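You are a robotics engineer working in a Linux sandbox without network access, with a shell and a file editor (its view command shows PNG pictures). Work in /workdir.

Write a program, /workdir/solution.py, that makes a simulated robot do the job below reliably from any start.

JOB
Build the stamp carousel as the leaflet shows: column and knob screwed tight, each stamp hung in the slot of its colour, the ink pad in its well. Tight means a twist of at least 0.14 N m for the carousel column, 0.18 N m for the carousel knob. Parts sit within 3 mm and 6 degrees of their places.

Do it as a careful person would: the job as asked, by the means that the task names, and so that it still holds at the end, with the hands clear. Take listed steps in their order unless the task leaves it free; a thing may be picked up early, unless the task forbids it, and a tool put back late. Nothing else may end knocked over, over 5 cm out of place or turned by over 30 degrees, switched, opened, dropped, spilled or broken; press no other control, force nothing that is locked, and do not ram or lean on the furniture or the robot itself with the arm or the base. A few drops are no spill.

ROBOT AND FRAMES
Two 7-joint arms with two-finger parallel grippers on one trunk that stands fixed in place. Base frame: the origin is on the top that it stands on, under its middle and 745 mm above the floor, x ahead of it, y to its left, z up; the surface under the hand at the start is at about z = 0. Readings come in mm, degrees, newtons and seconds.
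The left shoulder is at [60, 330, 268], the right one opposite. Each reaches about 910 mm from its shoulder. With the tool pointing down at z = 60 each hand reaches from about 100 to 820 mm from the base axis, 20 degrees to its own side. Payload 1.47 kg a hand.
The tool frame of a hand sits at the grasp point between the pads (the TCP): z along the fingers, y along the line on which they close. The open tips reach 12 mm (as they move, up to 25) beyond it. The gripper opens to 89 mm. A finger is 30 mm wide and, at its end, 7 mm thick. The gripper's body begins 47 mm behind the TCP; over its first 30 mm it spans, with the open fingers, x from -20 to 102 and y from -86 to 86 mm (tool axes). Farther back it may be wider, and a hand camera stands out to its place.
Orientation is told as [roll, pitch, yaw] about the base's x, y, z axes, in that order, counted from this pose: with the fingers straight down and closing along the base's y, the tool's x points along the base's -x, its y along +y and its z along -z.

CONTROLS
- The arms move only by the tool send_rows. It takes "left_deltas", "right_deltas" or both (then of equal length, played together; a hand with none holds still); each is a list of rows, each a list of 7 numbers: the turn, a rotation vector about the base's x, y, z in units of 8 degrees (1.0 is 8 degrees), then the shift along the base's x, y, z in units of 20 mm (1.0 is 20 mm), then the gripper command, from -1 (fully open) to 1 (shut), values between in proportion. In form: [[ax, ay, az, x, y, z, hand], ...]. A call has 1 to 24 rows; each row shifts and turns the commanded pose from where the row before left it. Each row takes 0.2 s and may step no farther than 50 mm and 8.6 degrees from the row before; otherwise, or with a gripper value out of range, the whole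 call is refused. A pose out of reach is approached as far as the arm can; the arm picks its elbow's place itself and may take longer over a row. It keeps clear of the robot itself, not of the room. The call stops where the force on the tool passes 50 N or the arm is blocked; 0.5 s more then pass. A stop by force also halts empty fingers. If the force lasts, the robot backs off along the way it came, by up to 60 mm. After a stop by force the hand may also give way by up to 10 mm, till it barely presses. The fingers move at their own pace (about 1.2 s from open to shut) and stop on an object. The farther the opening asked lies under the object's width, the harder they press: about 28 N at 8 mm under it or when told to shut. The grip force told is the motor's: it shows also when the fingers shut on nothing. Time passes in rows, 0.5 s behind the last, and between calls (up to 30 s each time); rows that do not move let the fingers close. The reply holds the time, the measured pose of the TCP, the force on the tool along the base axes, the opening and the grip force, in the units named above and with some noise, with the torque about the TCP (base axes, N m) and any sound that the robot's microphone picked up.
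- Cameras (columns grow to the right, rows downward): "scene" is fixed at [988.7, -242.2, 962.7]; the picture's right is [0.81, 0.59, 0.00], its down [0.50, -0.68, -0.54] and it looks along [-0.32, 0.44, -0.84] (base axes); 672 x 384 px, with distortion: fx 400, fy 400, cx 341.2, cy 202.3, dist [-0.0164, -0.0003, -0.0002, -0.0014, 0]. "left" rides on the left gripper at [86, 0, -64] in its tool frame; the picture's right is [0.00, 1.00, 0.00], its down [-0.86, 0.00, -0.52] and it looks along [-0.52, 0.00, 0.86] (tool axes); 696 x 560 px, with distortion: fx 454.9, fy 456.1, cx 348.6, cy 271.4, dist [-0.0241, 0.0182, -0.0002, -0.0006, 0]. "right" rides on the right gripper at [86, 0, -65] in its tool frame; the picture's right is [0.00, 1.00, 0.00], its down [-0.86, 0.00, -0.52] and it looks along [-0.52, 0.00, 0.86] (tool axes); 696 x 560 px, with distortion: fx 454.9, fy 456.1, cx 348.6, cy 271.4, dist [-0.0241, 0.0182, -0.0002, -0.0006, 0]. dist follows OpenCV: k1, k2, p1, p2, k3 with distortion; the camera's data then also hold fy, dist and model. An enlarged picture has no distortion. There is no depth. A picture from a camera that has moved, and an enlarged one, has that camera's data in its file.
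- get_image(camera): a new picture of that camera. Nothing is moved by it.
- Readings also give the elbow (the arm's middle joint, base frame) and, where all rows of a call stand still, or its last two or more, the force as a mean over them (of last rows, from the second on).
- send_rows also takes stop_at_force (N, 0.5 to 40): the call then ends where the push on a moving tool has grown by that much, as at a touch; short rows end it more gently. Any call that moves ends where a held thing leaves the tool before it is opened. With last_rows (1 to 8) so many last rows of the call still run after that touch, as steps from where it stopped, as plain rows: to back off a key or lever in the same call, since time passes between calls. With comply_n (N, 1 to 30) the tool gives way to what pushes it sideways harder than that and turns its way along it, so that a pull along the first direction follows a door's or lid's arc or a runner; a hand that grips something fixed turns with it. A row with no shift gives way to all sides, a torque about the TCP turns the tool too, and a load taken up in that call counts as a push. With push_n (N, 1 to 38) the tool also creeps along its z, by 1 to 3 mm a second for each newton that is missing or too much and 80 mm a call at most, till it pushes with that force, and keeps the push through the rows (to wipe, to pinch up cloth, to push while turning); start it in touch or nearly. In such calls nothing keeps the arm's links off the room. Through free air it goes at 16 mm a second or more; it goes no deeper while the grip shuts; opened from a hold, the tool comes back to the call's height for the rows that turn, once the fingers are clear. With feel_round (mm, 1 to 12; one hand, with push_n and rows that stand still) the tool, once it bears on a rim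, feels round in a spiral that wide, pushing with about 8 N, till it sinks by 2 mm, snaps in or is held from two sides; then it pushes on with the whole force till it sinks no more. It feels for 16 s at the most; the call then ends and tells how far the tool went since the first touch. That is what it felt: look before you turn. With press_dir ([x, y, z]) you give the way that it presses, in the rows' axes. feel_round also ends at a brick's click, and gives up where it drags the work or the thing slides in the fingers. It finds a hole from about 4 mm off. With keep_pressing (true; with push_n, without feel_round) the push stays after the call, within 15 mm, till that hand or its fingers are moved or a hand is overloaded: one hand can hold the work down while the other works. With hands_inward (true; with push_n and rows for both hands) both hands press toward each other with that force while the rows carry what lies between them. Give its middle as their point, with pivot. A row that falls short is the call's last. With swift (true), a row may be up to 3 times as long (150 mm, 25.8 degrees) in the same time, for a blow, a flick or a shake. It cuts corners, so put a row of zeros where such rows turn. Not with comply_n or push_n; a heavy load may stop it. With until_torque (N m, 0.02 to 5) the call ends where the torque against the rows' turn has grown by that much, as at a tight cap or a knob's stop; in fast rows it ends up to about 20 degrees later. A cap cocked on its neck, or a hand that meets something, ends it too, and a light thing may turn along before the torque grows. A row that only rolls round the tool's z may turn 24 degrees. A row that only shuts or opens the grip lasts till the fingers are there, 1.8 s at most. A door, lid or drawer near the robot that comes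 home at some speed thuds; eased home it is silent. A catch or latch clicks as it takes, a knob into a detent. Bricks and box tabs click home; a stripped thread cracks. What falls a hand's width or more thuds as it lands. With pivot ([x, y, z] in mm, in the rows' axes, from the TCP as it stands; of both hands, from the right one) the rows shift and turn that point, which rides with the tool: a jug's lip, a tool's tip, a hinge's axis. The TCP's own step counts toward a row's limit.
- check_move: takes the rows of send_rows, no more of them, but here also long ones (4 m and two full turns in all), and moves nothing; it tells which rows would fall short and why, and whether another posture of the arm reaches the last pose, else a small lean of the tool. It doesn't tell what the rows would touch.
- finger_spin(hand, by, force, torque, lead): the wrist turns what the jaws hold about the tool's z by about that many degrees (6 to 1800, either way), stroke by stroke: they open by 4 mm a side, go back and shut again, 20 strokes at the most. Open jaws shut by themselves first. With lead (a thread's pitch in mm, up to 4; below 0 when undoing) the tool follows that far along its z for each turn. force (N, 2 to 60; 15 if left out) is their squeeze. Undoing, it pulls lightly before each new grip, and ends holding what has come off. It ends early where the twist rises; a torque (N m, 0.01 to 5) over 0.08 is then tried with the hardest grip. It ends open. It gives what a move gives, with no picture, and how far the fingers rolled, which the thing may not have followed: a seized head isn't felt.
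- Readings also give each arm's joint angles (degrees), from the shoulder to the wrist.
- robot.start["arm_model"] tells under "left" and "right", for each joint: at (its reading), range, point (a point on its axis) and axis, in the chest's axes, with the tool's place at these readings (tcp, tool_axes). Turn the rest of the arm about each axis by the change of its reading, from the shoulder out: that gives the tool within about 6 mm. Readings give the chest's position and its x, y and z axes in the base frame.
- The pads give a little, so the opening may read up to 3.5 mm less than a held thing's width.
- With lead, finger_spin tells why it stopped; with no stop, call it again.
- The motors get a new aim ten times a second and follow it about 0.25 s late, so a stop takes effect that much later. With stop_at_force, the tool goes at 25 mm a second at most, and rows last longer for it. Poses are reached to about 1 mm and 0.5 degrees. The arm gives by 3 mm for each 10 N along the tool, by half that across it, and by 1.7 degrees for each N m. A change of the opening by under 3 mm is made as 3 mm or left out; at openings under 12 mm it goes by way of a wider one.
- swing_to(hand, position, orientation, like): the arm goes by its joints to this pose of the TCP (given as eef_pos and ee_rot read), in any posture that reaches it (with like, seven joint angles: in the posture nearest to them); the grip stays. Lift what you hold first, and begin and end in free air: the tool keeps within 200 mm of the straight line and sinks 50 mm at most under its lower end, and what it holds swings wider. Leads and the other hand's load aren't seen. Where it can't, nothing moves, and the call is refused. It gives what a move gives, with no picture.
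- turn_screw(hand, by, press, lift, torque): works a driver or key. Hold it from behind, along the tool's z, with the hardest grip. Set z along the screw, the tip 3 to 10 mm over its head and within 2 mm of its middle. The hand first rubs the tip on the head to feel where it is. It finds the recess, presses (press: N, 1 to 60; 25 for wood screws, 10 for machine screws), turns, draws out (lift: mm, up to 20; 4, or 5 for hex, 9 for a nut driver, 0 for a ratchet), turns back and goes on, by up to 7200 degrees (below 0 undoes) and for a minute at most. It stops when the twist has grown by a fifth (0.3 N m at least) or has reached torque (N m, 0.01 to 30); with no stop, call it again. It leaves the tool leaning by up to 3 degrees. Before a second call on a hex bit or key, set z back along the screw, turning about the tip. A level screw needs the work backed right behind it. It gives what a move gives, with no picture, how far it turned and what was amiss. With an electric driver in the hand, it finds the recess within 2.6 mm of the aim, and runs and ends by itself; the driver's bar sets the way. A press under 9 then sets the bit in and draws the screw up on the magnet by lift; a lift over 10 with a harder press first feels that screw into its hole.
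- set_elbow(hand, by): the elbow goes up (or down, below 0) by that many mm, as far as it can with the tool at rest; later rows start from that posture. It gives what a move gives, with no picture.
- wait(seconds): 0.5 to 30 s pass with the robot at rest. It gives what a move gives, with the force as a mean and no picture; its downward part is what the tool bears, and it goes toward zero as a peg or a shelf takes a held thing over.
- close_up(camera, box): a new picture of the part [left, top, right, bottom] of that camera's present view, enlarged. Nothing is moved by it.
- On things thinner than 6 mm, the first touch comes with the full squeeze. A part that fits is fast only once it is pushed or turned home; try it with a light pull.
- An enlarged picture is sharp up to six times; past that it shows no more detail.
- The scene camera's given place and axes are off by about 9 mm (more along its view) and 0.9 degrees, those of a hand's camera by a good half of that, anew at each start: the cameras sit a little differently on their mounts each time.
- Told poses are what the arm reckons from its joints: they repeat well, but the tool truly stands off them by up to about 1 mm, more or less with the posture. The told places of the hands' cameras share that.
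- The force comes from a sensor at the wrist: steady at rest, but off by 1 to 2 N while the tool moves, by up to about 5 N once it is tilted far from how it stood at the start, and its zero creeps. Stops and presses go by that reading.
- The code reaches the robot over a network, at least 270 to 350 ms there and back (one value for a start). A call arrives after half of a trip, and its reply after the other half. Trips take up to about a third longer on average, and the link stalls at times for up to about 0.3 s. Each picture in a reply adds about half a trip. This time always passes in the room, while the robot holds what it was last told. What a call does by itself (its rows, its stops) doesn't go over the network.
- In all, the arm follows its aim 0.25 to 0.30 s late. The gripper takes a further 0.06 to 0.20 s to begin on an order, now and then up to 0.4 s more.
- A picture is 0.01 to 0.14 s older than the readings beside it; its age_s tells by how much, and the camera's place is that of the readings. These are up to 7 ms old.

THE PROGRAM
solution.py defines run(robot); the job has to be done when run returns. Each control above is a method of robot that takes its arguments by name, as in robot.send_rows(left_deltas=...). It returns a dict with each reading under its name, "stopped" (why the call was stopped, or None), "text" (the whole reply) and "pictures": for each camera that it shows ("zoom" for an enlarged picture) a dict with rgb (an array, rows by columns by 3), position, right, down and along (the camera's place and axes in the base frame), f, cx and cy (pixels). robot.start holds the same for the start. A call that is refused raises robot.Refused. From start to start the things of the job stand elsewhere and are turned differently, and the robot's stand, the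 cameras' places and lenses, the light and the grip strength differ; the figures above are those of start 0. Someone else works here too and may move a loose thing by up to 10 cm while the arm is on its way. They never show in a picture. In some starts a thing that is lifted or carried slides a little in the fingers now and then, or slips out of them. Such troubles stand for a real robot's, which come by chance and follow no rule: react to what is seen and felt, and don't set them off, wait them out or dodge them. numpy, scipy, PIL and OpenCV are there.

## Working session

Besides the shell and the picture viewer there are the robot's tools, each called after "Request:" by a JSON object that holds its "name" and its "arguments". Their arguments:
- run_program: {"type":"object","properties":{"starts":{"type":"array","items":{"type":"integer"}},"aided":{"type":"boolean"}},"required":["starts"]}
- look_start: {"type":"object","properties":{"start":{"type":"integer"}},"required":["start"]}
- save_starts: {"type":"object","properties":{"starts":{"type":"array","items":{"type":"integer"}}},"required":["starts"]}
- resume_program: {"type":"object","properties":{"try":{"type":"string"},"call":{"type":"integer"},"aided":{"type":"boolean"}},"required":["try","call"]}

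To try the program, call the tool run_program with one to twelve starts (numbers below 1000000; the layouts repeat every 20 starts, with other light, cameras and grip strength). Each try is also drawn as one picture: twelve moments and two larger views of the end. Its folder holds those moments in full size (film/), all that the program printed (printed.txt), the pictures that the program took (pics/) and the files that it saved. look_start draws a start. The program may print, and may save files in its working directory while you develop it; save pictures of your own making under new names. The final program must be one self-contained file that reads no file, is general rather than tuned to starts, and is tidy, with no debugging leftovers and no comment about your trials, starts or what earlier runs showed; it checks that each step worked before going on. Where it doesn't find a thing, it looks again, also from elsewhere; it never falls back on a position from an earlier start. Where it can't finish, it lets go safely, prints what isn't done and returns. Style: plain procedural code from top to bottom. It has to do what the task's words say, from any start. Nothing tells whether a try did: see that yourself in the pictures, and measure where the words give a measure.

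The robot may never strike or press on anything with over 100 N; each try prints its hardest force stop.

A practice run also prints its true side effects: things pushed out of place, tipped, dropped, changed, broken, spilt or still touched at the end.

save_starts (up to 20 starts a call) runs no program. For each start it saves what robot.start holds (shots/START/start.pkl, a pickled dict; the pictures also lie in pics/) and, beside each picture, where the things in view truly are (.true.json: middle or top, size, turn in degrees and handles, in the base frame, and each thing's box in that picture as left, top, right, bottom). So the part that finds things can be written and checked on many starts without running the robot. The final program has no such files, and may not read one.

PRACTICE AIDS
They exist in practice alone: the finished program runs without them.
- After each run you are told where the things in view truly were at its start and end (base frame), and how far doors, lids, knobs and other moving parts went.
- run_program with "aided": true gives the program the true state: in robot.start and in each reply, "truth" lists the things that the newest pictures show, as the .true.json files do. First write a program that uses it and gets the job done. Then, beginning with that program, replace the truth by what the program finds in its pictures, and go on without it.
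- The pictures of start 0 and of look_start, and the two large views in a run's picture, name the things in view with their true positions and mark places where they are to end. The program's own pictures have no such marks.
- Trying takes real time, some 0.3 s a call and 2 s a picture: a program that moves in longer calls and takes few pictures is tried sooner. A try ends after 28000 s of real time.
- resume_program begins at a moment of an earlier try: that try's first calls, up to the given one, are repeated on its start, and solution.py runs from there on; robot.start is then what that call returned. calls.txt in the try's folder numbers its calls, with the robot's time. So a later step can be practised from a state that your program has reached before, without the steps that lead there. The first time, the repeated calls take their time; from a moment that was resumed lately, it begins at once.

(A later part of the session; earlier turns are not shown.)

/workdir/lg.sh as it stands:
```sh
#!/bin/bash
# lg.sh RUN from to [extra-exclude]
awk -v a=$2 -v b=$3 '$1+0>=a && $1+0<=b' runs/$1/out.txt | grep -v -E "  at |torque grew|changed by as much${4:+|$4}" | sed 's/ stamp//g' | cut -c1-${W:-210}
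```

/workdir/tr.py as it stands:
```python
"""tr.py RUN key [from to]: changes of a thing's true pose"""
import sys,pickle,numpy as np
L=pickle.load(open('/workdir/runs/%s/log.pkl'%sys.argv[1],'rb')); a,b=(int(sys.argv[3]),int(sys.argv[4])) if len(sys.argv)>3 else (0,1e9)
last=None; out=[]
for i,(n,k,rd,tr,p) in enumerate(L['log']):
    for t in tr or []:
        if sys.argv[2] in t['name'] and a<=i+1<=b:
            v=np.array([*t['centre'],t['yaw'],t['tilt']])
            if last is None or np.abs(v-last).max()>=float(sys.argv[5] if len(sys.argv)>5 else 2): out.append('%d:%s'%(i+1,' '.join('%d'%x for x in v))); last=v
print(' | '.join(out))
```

```bash
cd /workdir && ./lg.sh 022_start3 262 400 "found <[^k]|doubt <[^k]|stroke|not found" | cut -c1-190; python3 tr.py 022_start3 knob 262 400 3
```

```text
265 677s held <dish [-0.5 -0.3 25.6] t179.8>-130 y-88.8> 0.93 was <dish [-0.3 -0.2 26.1] t180.0>-148 y-88.9> E[0.7 -0.1 1.1] t0 y77.0
265 677s column <column [591.9 315.3 18.0] t0.0>117 y-80.6> 0.80 [-0.1 0.3 -0.0]
267 683s lowered 6.19 1.69 [0.2 -0.1 1.2] E[0.4 0.5 1.7] t0 y77.0
271 687s in place? <dish [591.9 314.5 122.7] t0.3>134 y-80.7> 0.95 0.89 1.85 [-0.0 -0.8 1.7] E[0.8 0.5 1.7] t0 y77.0
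271 687s plan knob direct left [20 31 27.40 8.50] 20 1.92 [673.1 -61.3 51.8] [165.05 [-5.4 -19.0 0.0]]
274 692s seen <knob [677.4 -63.0 3.6] t0.3>61 y-2.8> 1.15 was <knob [678.3 -62.9 11.0] t0.4>30 y0.5> E[-0.6 0.1 -4.4] t0 y22.0
274 692s found <knob [677.4 -63.0 3.6] t0.3>61 y-2.8> 1.00 E[-0.6 0.1 -4.4] t0 y22.0
277 699s gripped knob 0.00 27.60 27.90
279 702s    >> send_rows stopped in row 3 (left hand): the held thing left the tool; the commanded pose is now the measured one
279 702s TROUBLE the knob slipped out of the fingers
283 709s doubt <knob [677.6 -62.6 0.0] t0.3>61 y-2.8> [<knob [679.2 -63.2 0.2] t0.3>62 y-2.8> 0.01] E[47.6 -8.5 -8.0] t180 y133.0
283 709s found <knob [630.4 -50.6 0.1] t0.8>72 y0.3> 0.77 E[0.4 3.6 -7.9] t180 y133.0
283 709s plan knob direct left [20 31 27.40 8.50] 12 0.52 [628.8 -47.1 41.5] [120.06 [-11.1 -5.8 0.0]]
286 715s seen <knob [631.2 -54.9 0.0] t0.4>-39 y0.4> 0.62 was <knob [630.4 -50.6 0.1] t0.8>72 y0.3> E[1.3 -1.0 -8.0] t180 y133.0
286 715s found <knob [631.2 -54.9 0.0] t0.4>-39 y0.4> 1.00 E[1.3 -1.0 -8.0] t180 y133.0
289 722s gripped knob 0.00 27.60 28.00
293 730s held <knob [-11.7 -0.1 50.9] t166.4>-1 y-61.7> 0.79 was <knob [-6.4 0.3 41.0] t167.9>1 y-61.0> E[-1.4 0.7 -19.0] t180 y-167.0
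293 730s column <column [591.5 315.1 18.0] t0.0>126 y-80.6> 0.86 [-0.4 -0.2 0.0]
295 735s lowered 0.00 -4.79 [0.9 -0.4 0.1] E[-0.1 0.3 -18.8] t178 y-167.0
295 735s TROUBLE the knob does not come to bear on its seat
297 738s rest <knob [518.0 -22.0 0.0] t0.0>21 y81.0> 4.70 [-160.00 [4.9 -12.7 0.0]]
299 742s held <knob [-12.2 -0.5 51.1] t166.3>-1 y-61.7> 0.78 was <knob [-11.7 -0.1 50.9] t166.4>-1 y-61.7> E[-1.3 0.2 -18.8] t178 y-147.0
301 748s touch 0.00 <knob [518.1 -22.2 -6.9] t0.4>164 y80.9> [0.8 -0.4 -0.3]
302 750s rest <knob [476.0 -78.0 0.0] t0.0>-99 y-39.0> 4.15 [80.00 [-13.5 2.1 0.0]]
305 757s held <knob [-12.0 -0.6 51.2] t166.3>-1 y-61.6> 0.77 was <knob [-12.2 -0.5 51.1] t166.3>-1 y-61.7> E[1.2 1.0 -19.4] t178 y93.0
307 763s touch 0.00 <knob [476.2 -77.3 -7.0] t0.4>-88 y-39.0> [0.9 -0.1 -0.3]
308 765s rest <knob [482.0 -152.0 0.0] t0.0>1 y60.9> 4.20 [180.00 [0.2 -13.7 0.0]]
309 766s    >> set_elbow left hand out of reach, approached as far as the arm can: row 1
311 772s held <knob [-12.3 -0.4 51.6] t166.2>-0 y-61.5> 0.79 was <knob [-12.0 -0.6 51.2] t166.3>-1 y-61.6> E[-0.8 0.2 -19.2] t178 y-167.0
313 778s touch 0.00 <knob [483.0 -152.0 -7.2] t0.2>56 y60.6> [0.8 -0.6 -0.2]
314 780s rest <knob [522.0 -74.0 0.0] t0.0>-100 y-39.2> 4.38 [80.00 [-13.6 2.3 0.0]]
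316 787s held <knob [-12.2 -0.5 51.6] t166.3>-0 y-61.5> 0.79 was <knob [-12.3 -0.4 51.6] t166.2>-0 y-61.5> E[1.1 0.7 -19.7] t178 y94.0
318 793s touch 0.00 <knob [522.5 -74.4 -6.1] t0.3>148 y-39.3> [0.7 -0.2 0.0]
319 795s TROUBLE there is no place to set the knob down
321 798s rest <knob [554.0 -44.0 0.0] t0.0>-80 y-19.2> 4.19 [100.00 [-13.5 -2.5 0.0]]
323 801s held <knob [-11.9 -0.5 51.2] t166.4>-1 y-61.7> 0.79 was <knob [-12.2 -0.5 51.6] t166.3>-0 y-61.5> E[0.9 0.3 -19.8] t178 y113.0
325 807s touch 0.00 <knob [554.4 -44.7 -6.6] t0.4>97 y-19.1> [0.9 -0.3 -0.1]
326 808s rest <knob [468.0 -36.0 0.0] t0.0>21 y81.0> 4.35 [-160.00 [4.9 -12.7 0.0]]
328 815s held <knob [-12.3 -0.4 50.9] t166.3>-0 y-61.5> 0.79 was <knob [-11.9 -0.5 51.2] t166.4>-1 y-61.7> E[-0.7 -0.2 -18.9] t178 y-147.0
330 821s touch 0.00 <knob [468.3 -36.1 -7.1] t0.2>-15 y81.0> [0.8 -0.3 -0.2]
331 823s rest <knob [434.0 -86.0 0.0] t0.0>20 y80.8> 4.39 [-160.00 [4.8 -12.9 0.0]]
333 826s held <knob [-12.2 -0.0 51.0] t166.2>-0 y-61.4> 0.80 was <knob [-12.3 -0.4 50.9] t166.3>-0 y-61.5> E[-0.9 -0.1 -18.8] t178 y-147.0
335 832s touch 0.00 <knob [434.8 -85.4 -6.8] t0.2>-74 y80.6> [0.4 -0.7 -0.1]
336 834s rest <knob [428.0 -46.0 0.0] t0.0>20 y80.7> 4.76 [-160.00 [4.8 -12.9 0.0]]
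338 838s held <knob [-12.1 -0.6 51.4] t166.3>-1 y-61.6> 0.80 was <knob [-12.2 -0.0 51.0] t166.2>-0 y-61.4> E[-0.8 -0.3 -19.3] t178 y-147.0
340 844s touch 0.00 <knob [427.7 -46.3 -7.3] t0.4>-123 y81.0> [0.8 -0.6 -0.5]
341 846s TROUBLE there is no place to set the knob down
343 850s rest <knob [568.0 -82.0 0.0] t0.0>1 y60.9> 4.95 [180.00 [0.2 -13.7 0.0]]
345 853s held <knob [-12.1 0.0 51.3] t166.1>0 y-61.2> 0.81 was <knob [-12.1 -0.6 51.4] t166.3>-1 y-61.6> E[-0.9 0.1 -18.8] t178 y-167.0
347 860s touch 0.00 <knob [568.2 -82.5 -5.7] t0.1>-163 y60.5> [0.6 -0.4 -0.4]
348 862s rest <knob [626.0 -2.0 0.0] t0.0>-60 y0.5> 4.72 [120.00 [-12.1 -6.9 0.0]]
350 866s held <knob [-11.9 -0.5 51.2] t166.5>-1 y-61.5> 0.80 was <knob [-12.1 0.0 51.3] t166.1>0 y-61.2> E[-0.3 1.1 -19.0] t178 y133.0
352 872s touch 0.00 <knob [626.9 -2.9 -6.8] t0.7>-146 y0.8> [0.7 -0.3 -0.2]
353 874s    >> send_rows stopped in row 4 (left hand): the held thing left the tool; the commanded pose is now the measured one
353 874s TROUBLE the knob slipped out of the fingers
357 883s doubt <knob [626.8 -2.7 0.1] t0.5>-122 y0.7> [<knob [627.7 5.9 4.7] t0.5>-124 y0.7> 0.00] E[-48.3 -4.9 -3.9] t70 y106.0
357 883s found <knob [671.1 -27.0 5.6] t72.0>90 y82.3> 0.69 E[-3.8 -13.7 -9.4] t70 y106.0
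357 883s plan knob relay left [20 31 27.40 8.50] 35 3.36 [671.3 6.7 29.0] [89.55 [-35.0 0.3 0.0]]
360 893s doubt <knob [671.1 -27.0 5.6] t72.0>90 y82.3> [<knob [671.4 -25.0 4.9] t69.9>93 y80.5> 0.23] E[-3.8 -13.7 -9.4] t70 y106.0
361 893s seen <knob [674.3 -24.7 5.4] t70.0>98 y95.6> 0.24 was <knob [671.1 -27.0 5.6] t72.0>90 y82.3> E[-2.8 -11.8 -9.2] t70 y106.0
362 898s    >> set_elbow left hand out of reach, approached as far as the arm can: row 1
365 905s found <knob [680.6 -14.7 12.0] t70.8>109 y106.8> 0.94 E[0.8 -2.3 -2.8] t70 y106.0
365 905s plan knob relay left [20 31 27.40 8.50] 35 2.42 [669.9 17.1 35.9] [108.51 [-33.2 -11.1 0.0]]
368 912s seen <knob [680.1 -11.9 15.8] t70.5>109 y107.0> 1.08 was <knob [680.6 -14.7 12.0] t70.8>109 y106.8> E[0.3 0.4 1.1] t70 y106.0
368 912s found <knob [680.1 -11.9 15.8] t70.5>109 y107.0> 1.00 E[0.3 0.4 1.1] t70 y106.0
371 920s gripped knob 0.00 28.00 28.00
373 923s rest <knob [640.0 36.0 0.0] t0.0>40 y39.3> 6.26 [40.00 [23.1 -27.2 0.0]]
375 928s held <knob [14.7 -0.3 38.5] t141.2>-179 y-178.2> 0.74 was <knob [14.3 -0.3 38.6] t144.3>180 y-179.1> E[-0.1 -0.8 -0.0] t0 y39.0
377 934s touch 15.60 <knob [640.8 36.3 9.0] t0.3>-143 y38.6> [0.1 -0.7 0.7]
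380 938s plan knob direct left [20 31 27.40 8.50] 0 0.01 [640.6 36.2 50.9] [-180.00 [0.2 -0.2 0.0]]
383 944s seen <knob [640.7 37.3 7.0] t1.0>-165 y37.7> 1.16 was <knob [640.8 36.3 9.0] t0.3>-143 y38.6> E[-0.5 0.3 -1.0] t0 y39.0
383 944s found <knob [640.7 37.3 7.0] t1.0>-165 y37.7> 1.00 E[-0.5 0.3 -1.0] t0 y39.0
386 952s gripped knob 0.00 28.00 27.50
390 960s held <knob [-0.1 -0.1 41.2] t179.3>-62 y-37.5> 0.88 was <knob [-0.3 0.5 42.6] t179.6>-136 y-37.4> E[-0.1 0.9 0.3] t1 y37.0
390 960s column <column [591.7 315.1 18.0] t0.0>82 y-81.0> 0.83 [-0.0 0.9 0.0]
392 965s lowered 4.95 0.45 [0.1 0.0 0.7] E[-0.5 0.5 0.4] t0 y37.0
396 969s in place? <knob [591.4 314.9 129.8] t1.7>161 y-81.0> 0.97 0.97 0.35 [-0.3 -0.2 4.8] E[-1.1 0.1 -1.2] t0 y37.0
396 969s found <knob [591.7 315.1 129.8] t0.0>103 y-81.0> 1.00 E[-0.3 0.1 -1.2] t0 y37.0
262:678 -63 24 22 0 | 278:679 -62 54 22 1 | 279:630 -54 24 133 178 | 290:631 -52 54 133 180 | 291:630 -52 98 133 180 | 292:590 316 184 -167 180 | 294:592 315 194 -167 178 | 295:592 315 161 -167 178 | 297:592 315 223 -167 178 | 298:519 -22 117 -147 178 | 300:519 -21 69 -147 178 | 301:519 -22 28 -147 178 | 302:518 -21 103 -147 178 | 303:476 -80 156 93 178 | 304:476 -80 118 93 178 | 306:475 -78 70 93 178 | 307:475 -78 28 93 178 | 308:476 -78 104 93 178 | 310:483 -152 118 -167 178 | 312:483 -152 69 -167 178 | 313:483 -152 28 -167 178 | 314:483 -152 104 -167 178 | 315:521 -75 118 94 178 | 317:521 -75 70 93 178 | 318:521 -75 29 93 178 | 319:521 -74 104 93 178 | 321:522 -75 222 93 178 | 322:553 -45 118 113 178 | 324:553 -44 70 113 178 | 325:554 -45 29 113 178 | 326:553 -44 104 113 178 | 327:469 -36 118 -147 178 | 329:469 -36 69 -147 178 | 330:469 -36 28 -147 178 | 331:469 -36 103 -147 178 | 332:435 -86 118 -147 178 | 334:435 -86 68 -147 178 | 335:435 -85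 28 -147 178 | 336:435 -85 103 -147 178 | 337:429 -46 119 -147 178 | 339:428 -47 69 -147 178 | 340:428 -46 28 -147 178 | 341:428 -46 102 -147 178 | 343:428 -46 222 -147 178 | 344:569 -82 118 -167 178 | 346:569 -83 70 -167 178 | 347:569 -82 30 -167 178 | 348:569 -83 105 -167 178 | 349:626 -2 118 133 178 | 351:626 -3 69 133 178 | 352:626 -4 28 133 178 | 353:664 -4 20 49 69 | 354:675 2 20 106 70 | 372:675 3 49 106 70 | 373:675 2 94 106 70 | 374:641 36 98 39 0 | 376:640 36 50 39 4 | 377:640 37 24 39 3 | 378:641 37 24 39 0 | 387:641 38 53 39 1 | 388:641 38 99 39 1 | 389:592 315 176 37 1 | 392:592 315 147 37 0
```

```bash
cd /workdir && grep "knob" runs/022_start13/out.txt | head -24 | cut -c1-180; python3 tr.py 022_start13 knob 0 260 2;  ./lg.sh 022_start12 186 215 "found <[^k]|doubt <[^k]|stroke|not found" | cut -c1-190; python3 tr.py 022_start12 knob 0 225 2
```

```text
33 80s found <knob [747.4 -173.3 36.3] t179.4>49 y-179.8> 0.67 E[0.5 -2.1 4.3] t180 y-26.0
167 388s plan knob relay right [0 20 13.20 7] 55 4.95 [734.6 -165.9 45.1] [149.69 [-27.2 -47.9 0.0]]
171 400s seen <knob [741.9 -169.1 36.6] t178.8>-0 y-178.0> 1.01 was <knob [747.4 -173.3 36.3] t179.4>49 y-179.8> E[-4.7 1.9 4.6] t180 y-26.0
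171 400s found <knob [741.9 -169.1 36.6] t178.8>-0 y-178.0> 1.00 E[-4.7 1.9 4.6] t180 y-26.0
176 411s TROUBLE the fingers did not get hold of the knob
178 416s plan knob relay right [0 20 13.20 7] 55 4.99 [734.6 -181.8 45.2] [-119.48 [47.8 -28.4 0.0]]
181 428s doubt <knob [741.9 -169.1 36.6] t178.8>-0 y-178.0> [<knob [744.2 -166.5 31.5] t178.7>0 y-177.9> 0.26] E[-6.7 2.9 4.6] t180 y-29.0
181 428s found <knob [747.8 -176.4 35.0] t179.6>83 y-179.9> 0.86 E[-1.2 -4.2 3.0] t180 y-29.0
182 428s seen <knob [747.4 -177.0 36.1] t179.2>75 y-179.2> 1.10 was <knob [741.9 -169.1 36.6] t178.8>-0 y-178.0> E[-1.5 -4.8 4.1] t180 y-29.0
182 428s found <knob [747.4 -177.0 36.1] t179.2>75 y-179.2> 1.00 E[-1.5 -4.8 4.1] t180 y-29.0
187 440s TROUBLE the fingers did not get hold of the knob
189 444s plan knob relay right [0 20 13.20 7] -45 4.12 [736.4 -170.7 46.8] [-30.30 [-21.9 -39.1 0.0]]
193 458s doubt <knob [747.4 -177.0 36.1] t179.2>75 y-179.2> [<knob [757.4 -181.6 31.5] t179.2>76 y-179.1> 0.22] E[-3.5 -5.8 4.1] t180 y-29.0
193 458s not found [[knob [None 0.00]]]
194 458s seen <knob [745.2 -175.3 37.5] t179.0>63 y180.0> 0.23 was <knob [747.4 -177.0 36.1] t179.2>75 y-179.2> E[-5.6 -4.0 5.5] t180 y-29.0
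194 458s not found [[knob [None 0.00]]]
196 463s doubt <knob [747.4 -177.0 36.1] t179.2>75 y-179.2> [<knob [749.4 -177.1 31.4] t179.3>78 y-179.0> 0.36] E[-3.5 -5.8 4.1] t180 y-29.0
196 463s found <knob [750.8 -172.5 37.0] t179.9>-75 y-179.9> 0.75 E[-0.2 -1.6 5.0] t180 y-29.0
196 463s plan knob relay right [0 20 13.20 7] -45 3.90 [744.5 -183.6 47.7] [60.03 [38.9 -22.5 0.0]]
200 477s seen <knob [748.8 -174.2 35.4] t179.5>59 y-168.6> 1.00 was <knob [750.8 -172.5 37.0] t179.9>-75 y-179.9> E[-2.1 -3.1 3.4] t180 y-29.0
200 477s found <knob [748.8 -174.2 35.4] t179.5>59 y-168.6> 1.00 E[-2.1 -3.1 3.4] t180 y-29.0
200 477s plan knob relay right [0 20 13.20 7] -35 3.98 [739.9 -169.1 46.5] [-30.15 [-17.1 -30.5 0.0]]
203 494s doubt <knob [748.8 -174.2 35.4] t179.5>59 y-168.6> [<knob [743.5 -173.3 38.9] t179.7>53 y-168.8> 0.34] E[-2.1 -3.1 3.4] t180 y-29.0
203 494s not found [[knob [None 0.00]] [teal stamp [None 0.00]]]
1:747 -171 16 -26 180 | 174:749 -172 16 -29 180 | 185:751 -171 16 -29 180 | 208:750 -172 46 -29 180 | 209:750 -171 91 -29 180 | 210:490 -39 121 16 89 | 211:490 -39 95 14 89 | 213:491 -38 46 15 89 | 214:491 -38 23 13 89 | 216:489 -38 22 -34 94 | 243:489 -38 52 -34 94 | 244:489 -38 97 -34 94 | 245:469 -130 142 -91 29 | 246:468 -155 100 -109 0 | 248:469 -154 51 -109 0 | 249:468 -154 24 -109 0 | 260:468 -154 54 -109 0
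188 451s seen <knob [697.2 -145.9 0.0] t0.7>-179 y-0.7> 1.03 was <knob [698.8 -146.6 1.0] t0.1>-48 y-0.1> E[-1.0 0.1 0.0] t0 y-159.0
188 451s found <knob [697.2 -145.9 0.0] t0.7>-179 y-0.7> 1.00 E[-1.0 0.1 0.0] t0 y-159.0
191 458s gripped knob 0.00 28.00 26.90
193 461s rest <knob [484.0 -58.0 0.0] t0.0>76 y39.4> 3.91 [-140.00 [0.1 -0.0 0.0]]
194 464s    >> send_rows stopped in row 8 (right hand): the held thing left the tool; the commanded pose is now the measured one
194 464s TROUBLE stopped in row 8 (right hand): the held thing left the tool; the commanded pose is now the measured one
199 474s doubt <knob [538.0 -89.8 0.1] t0.5>153 y27.1> [<knob [538.3 -89.9 0.0] t0.5>153 y27.1> 0.00] E[-42.2 125.3 0.1] t180 y147.0
199 474s found <knob [580.0 -213.9 35.1] t179.8>-55 y-179.9> 0.85 E[0.0 1.1 3.1] t180 y147.0
199 474s plan knob relay right [0 20 13.20 7] 55 5.25 [583.8 -228.1 44.1] [-74.97 [53.0 14.2 -0.0]]
204 492s seen <knob [579.7 -216.8 34.5] t179.7>118 y-180.0> 1.02 was <knob [580.0 -213.9 35.1] t179.8>-55 y-179.9> E[-0.3 -1.7 2.5] t180 y147.0
204 492s found <knob [579.7 -216.8 34.5] t179.7>118 y-180.0> 1.00 E[-0.3 -1.7 2.5] t180 y147.0
207 500s missed 0.00 True 0.00
209 503s TROUBLE the fingers did not get hold of the knob
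211 508s plan knob relay right [0 20 13.20 7] 55 5.35 [569.3 -206.4 43.1] [134.95 [-38.6 -38.7 0.0]]
214 522s doubt <knob [579.7 -216.8 34.5] t179.7>118 y-180.0> [<knob [579.3 -217.6 34.6] t179.6>114 y180.0> 0.14] E[2.7 -8.7 2.5] t180 y151.0
214 522s found <knob [576.1 -206.6 32.9] t179.5>-30 y-179.8> 0.85 E[-0.8 1.3 0.9] t180 y151.0
215 522s seen <knob [575.3 -206.1 34.3] t179.1>-26 y180.0> 1.08 was <knob [579.7 -216.8 34.5] t179.7>118 y-180.0> E[-1.5 1.8 2.3] t180 y151.0
215 522s found <knob [575.3 -206.1 34.3] t179.1>-26 y180.0> 1.00 E[-1.5 1.8 2.3] t180 y151.0
1:698 -146 16 -159 0 | 192:698 -145 47 -159 0 | 193:698 -145 92 -159 0 | 194:580 -215 16 147 180 | 207:577 -208 16 151 180 | 219:576 -209 46 151 179 | 220:577 -208 91 151 179 | 221:493 -44 94 -171 90 | 223:494 -42 45 -168 89 | 224:493 -42 22 -167 89
```

```bash
cd /workdir && ls && wc -l dev/p*.py && cat build.sh ed.py
```

```text
build.sh
calls.py
dev
ed.py
lg.sh
mont.py
pic.py
pics
runs
shots
sm.sh
snap.py
solution.py
start0
tr.py
v
  303 dev/p1.py
  246 dev/p2.py
  294 dev/p3.py
  144 dev/p4.py
  356 dev/p5.py
  375 dev/p6.py
  126 dev/p9.py
 1844 total
#!/bin/bash
cd /workdir
if [ "$1" = final ]; then cat dev/p[1-9].py | grep -v '#DBG' > solution.py
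else cat dev/p[1-9].py $1 dev/wrap.py > solution.py; fi
cat dev/p[1-9].py dev/wrap.py > dev/lib.py
python3 -c "import ast;ast.parse(open('/workdir/solution.py').read())"
"""helpers to edit the source parts"""
import re,glob
def rep(old,new,count=1):
    hits=[p for p in sorted(glob.glob('/workdir/dev/p[1-9].py')) if old in open(p).read()]
    assert len(hits)==1,(hits,old)
    s=open(hits[0]).read(); assert s.count(old)==count,(s.count(old),old); open(hits[0],'w').write(s.replace(old,new))
def fun(name,new):
    """replace a whole function (new may be empty or hold several)"""
    for p in sorted(glob.glob('/workdir/dev/p[1-9].py')):
        s=open(p).read(); m=re.search(r'^def %s\(.*?(?=^\S|\Z)'%name,s,re.S|re.M)
        if m:
            m=re.search(r'^def %s\(.*?\n(?:(?:[ \t].*)?\n)*'%name,s if s.endswith('\n') else s+'\n',re.M)
            body=m.group(0); tail=body[len(body.rstrip('\n')):]
            open(p,'w').write(s[:m.start()]+(new.strip('\n')+tail if new.strip() else '')+s[m.end():]); return
    raise KeyError(name)
```

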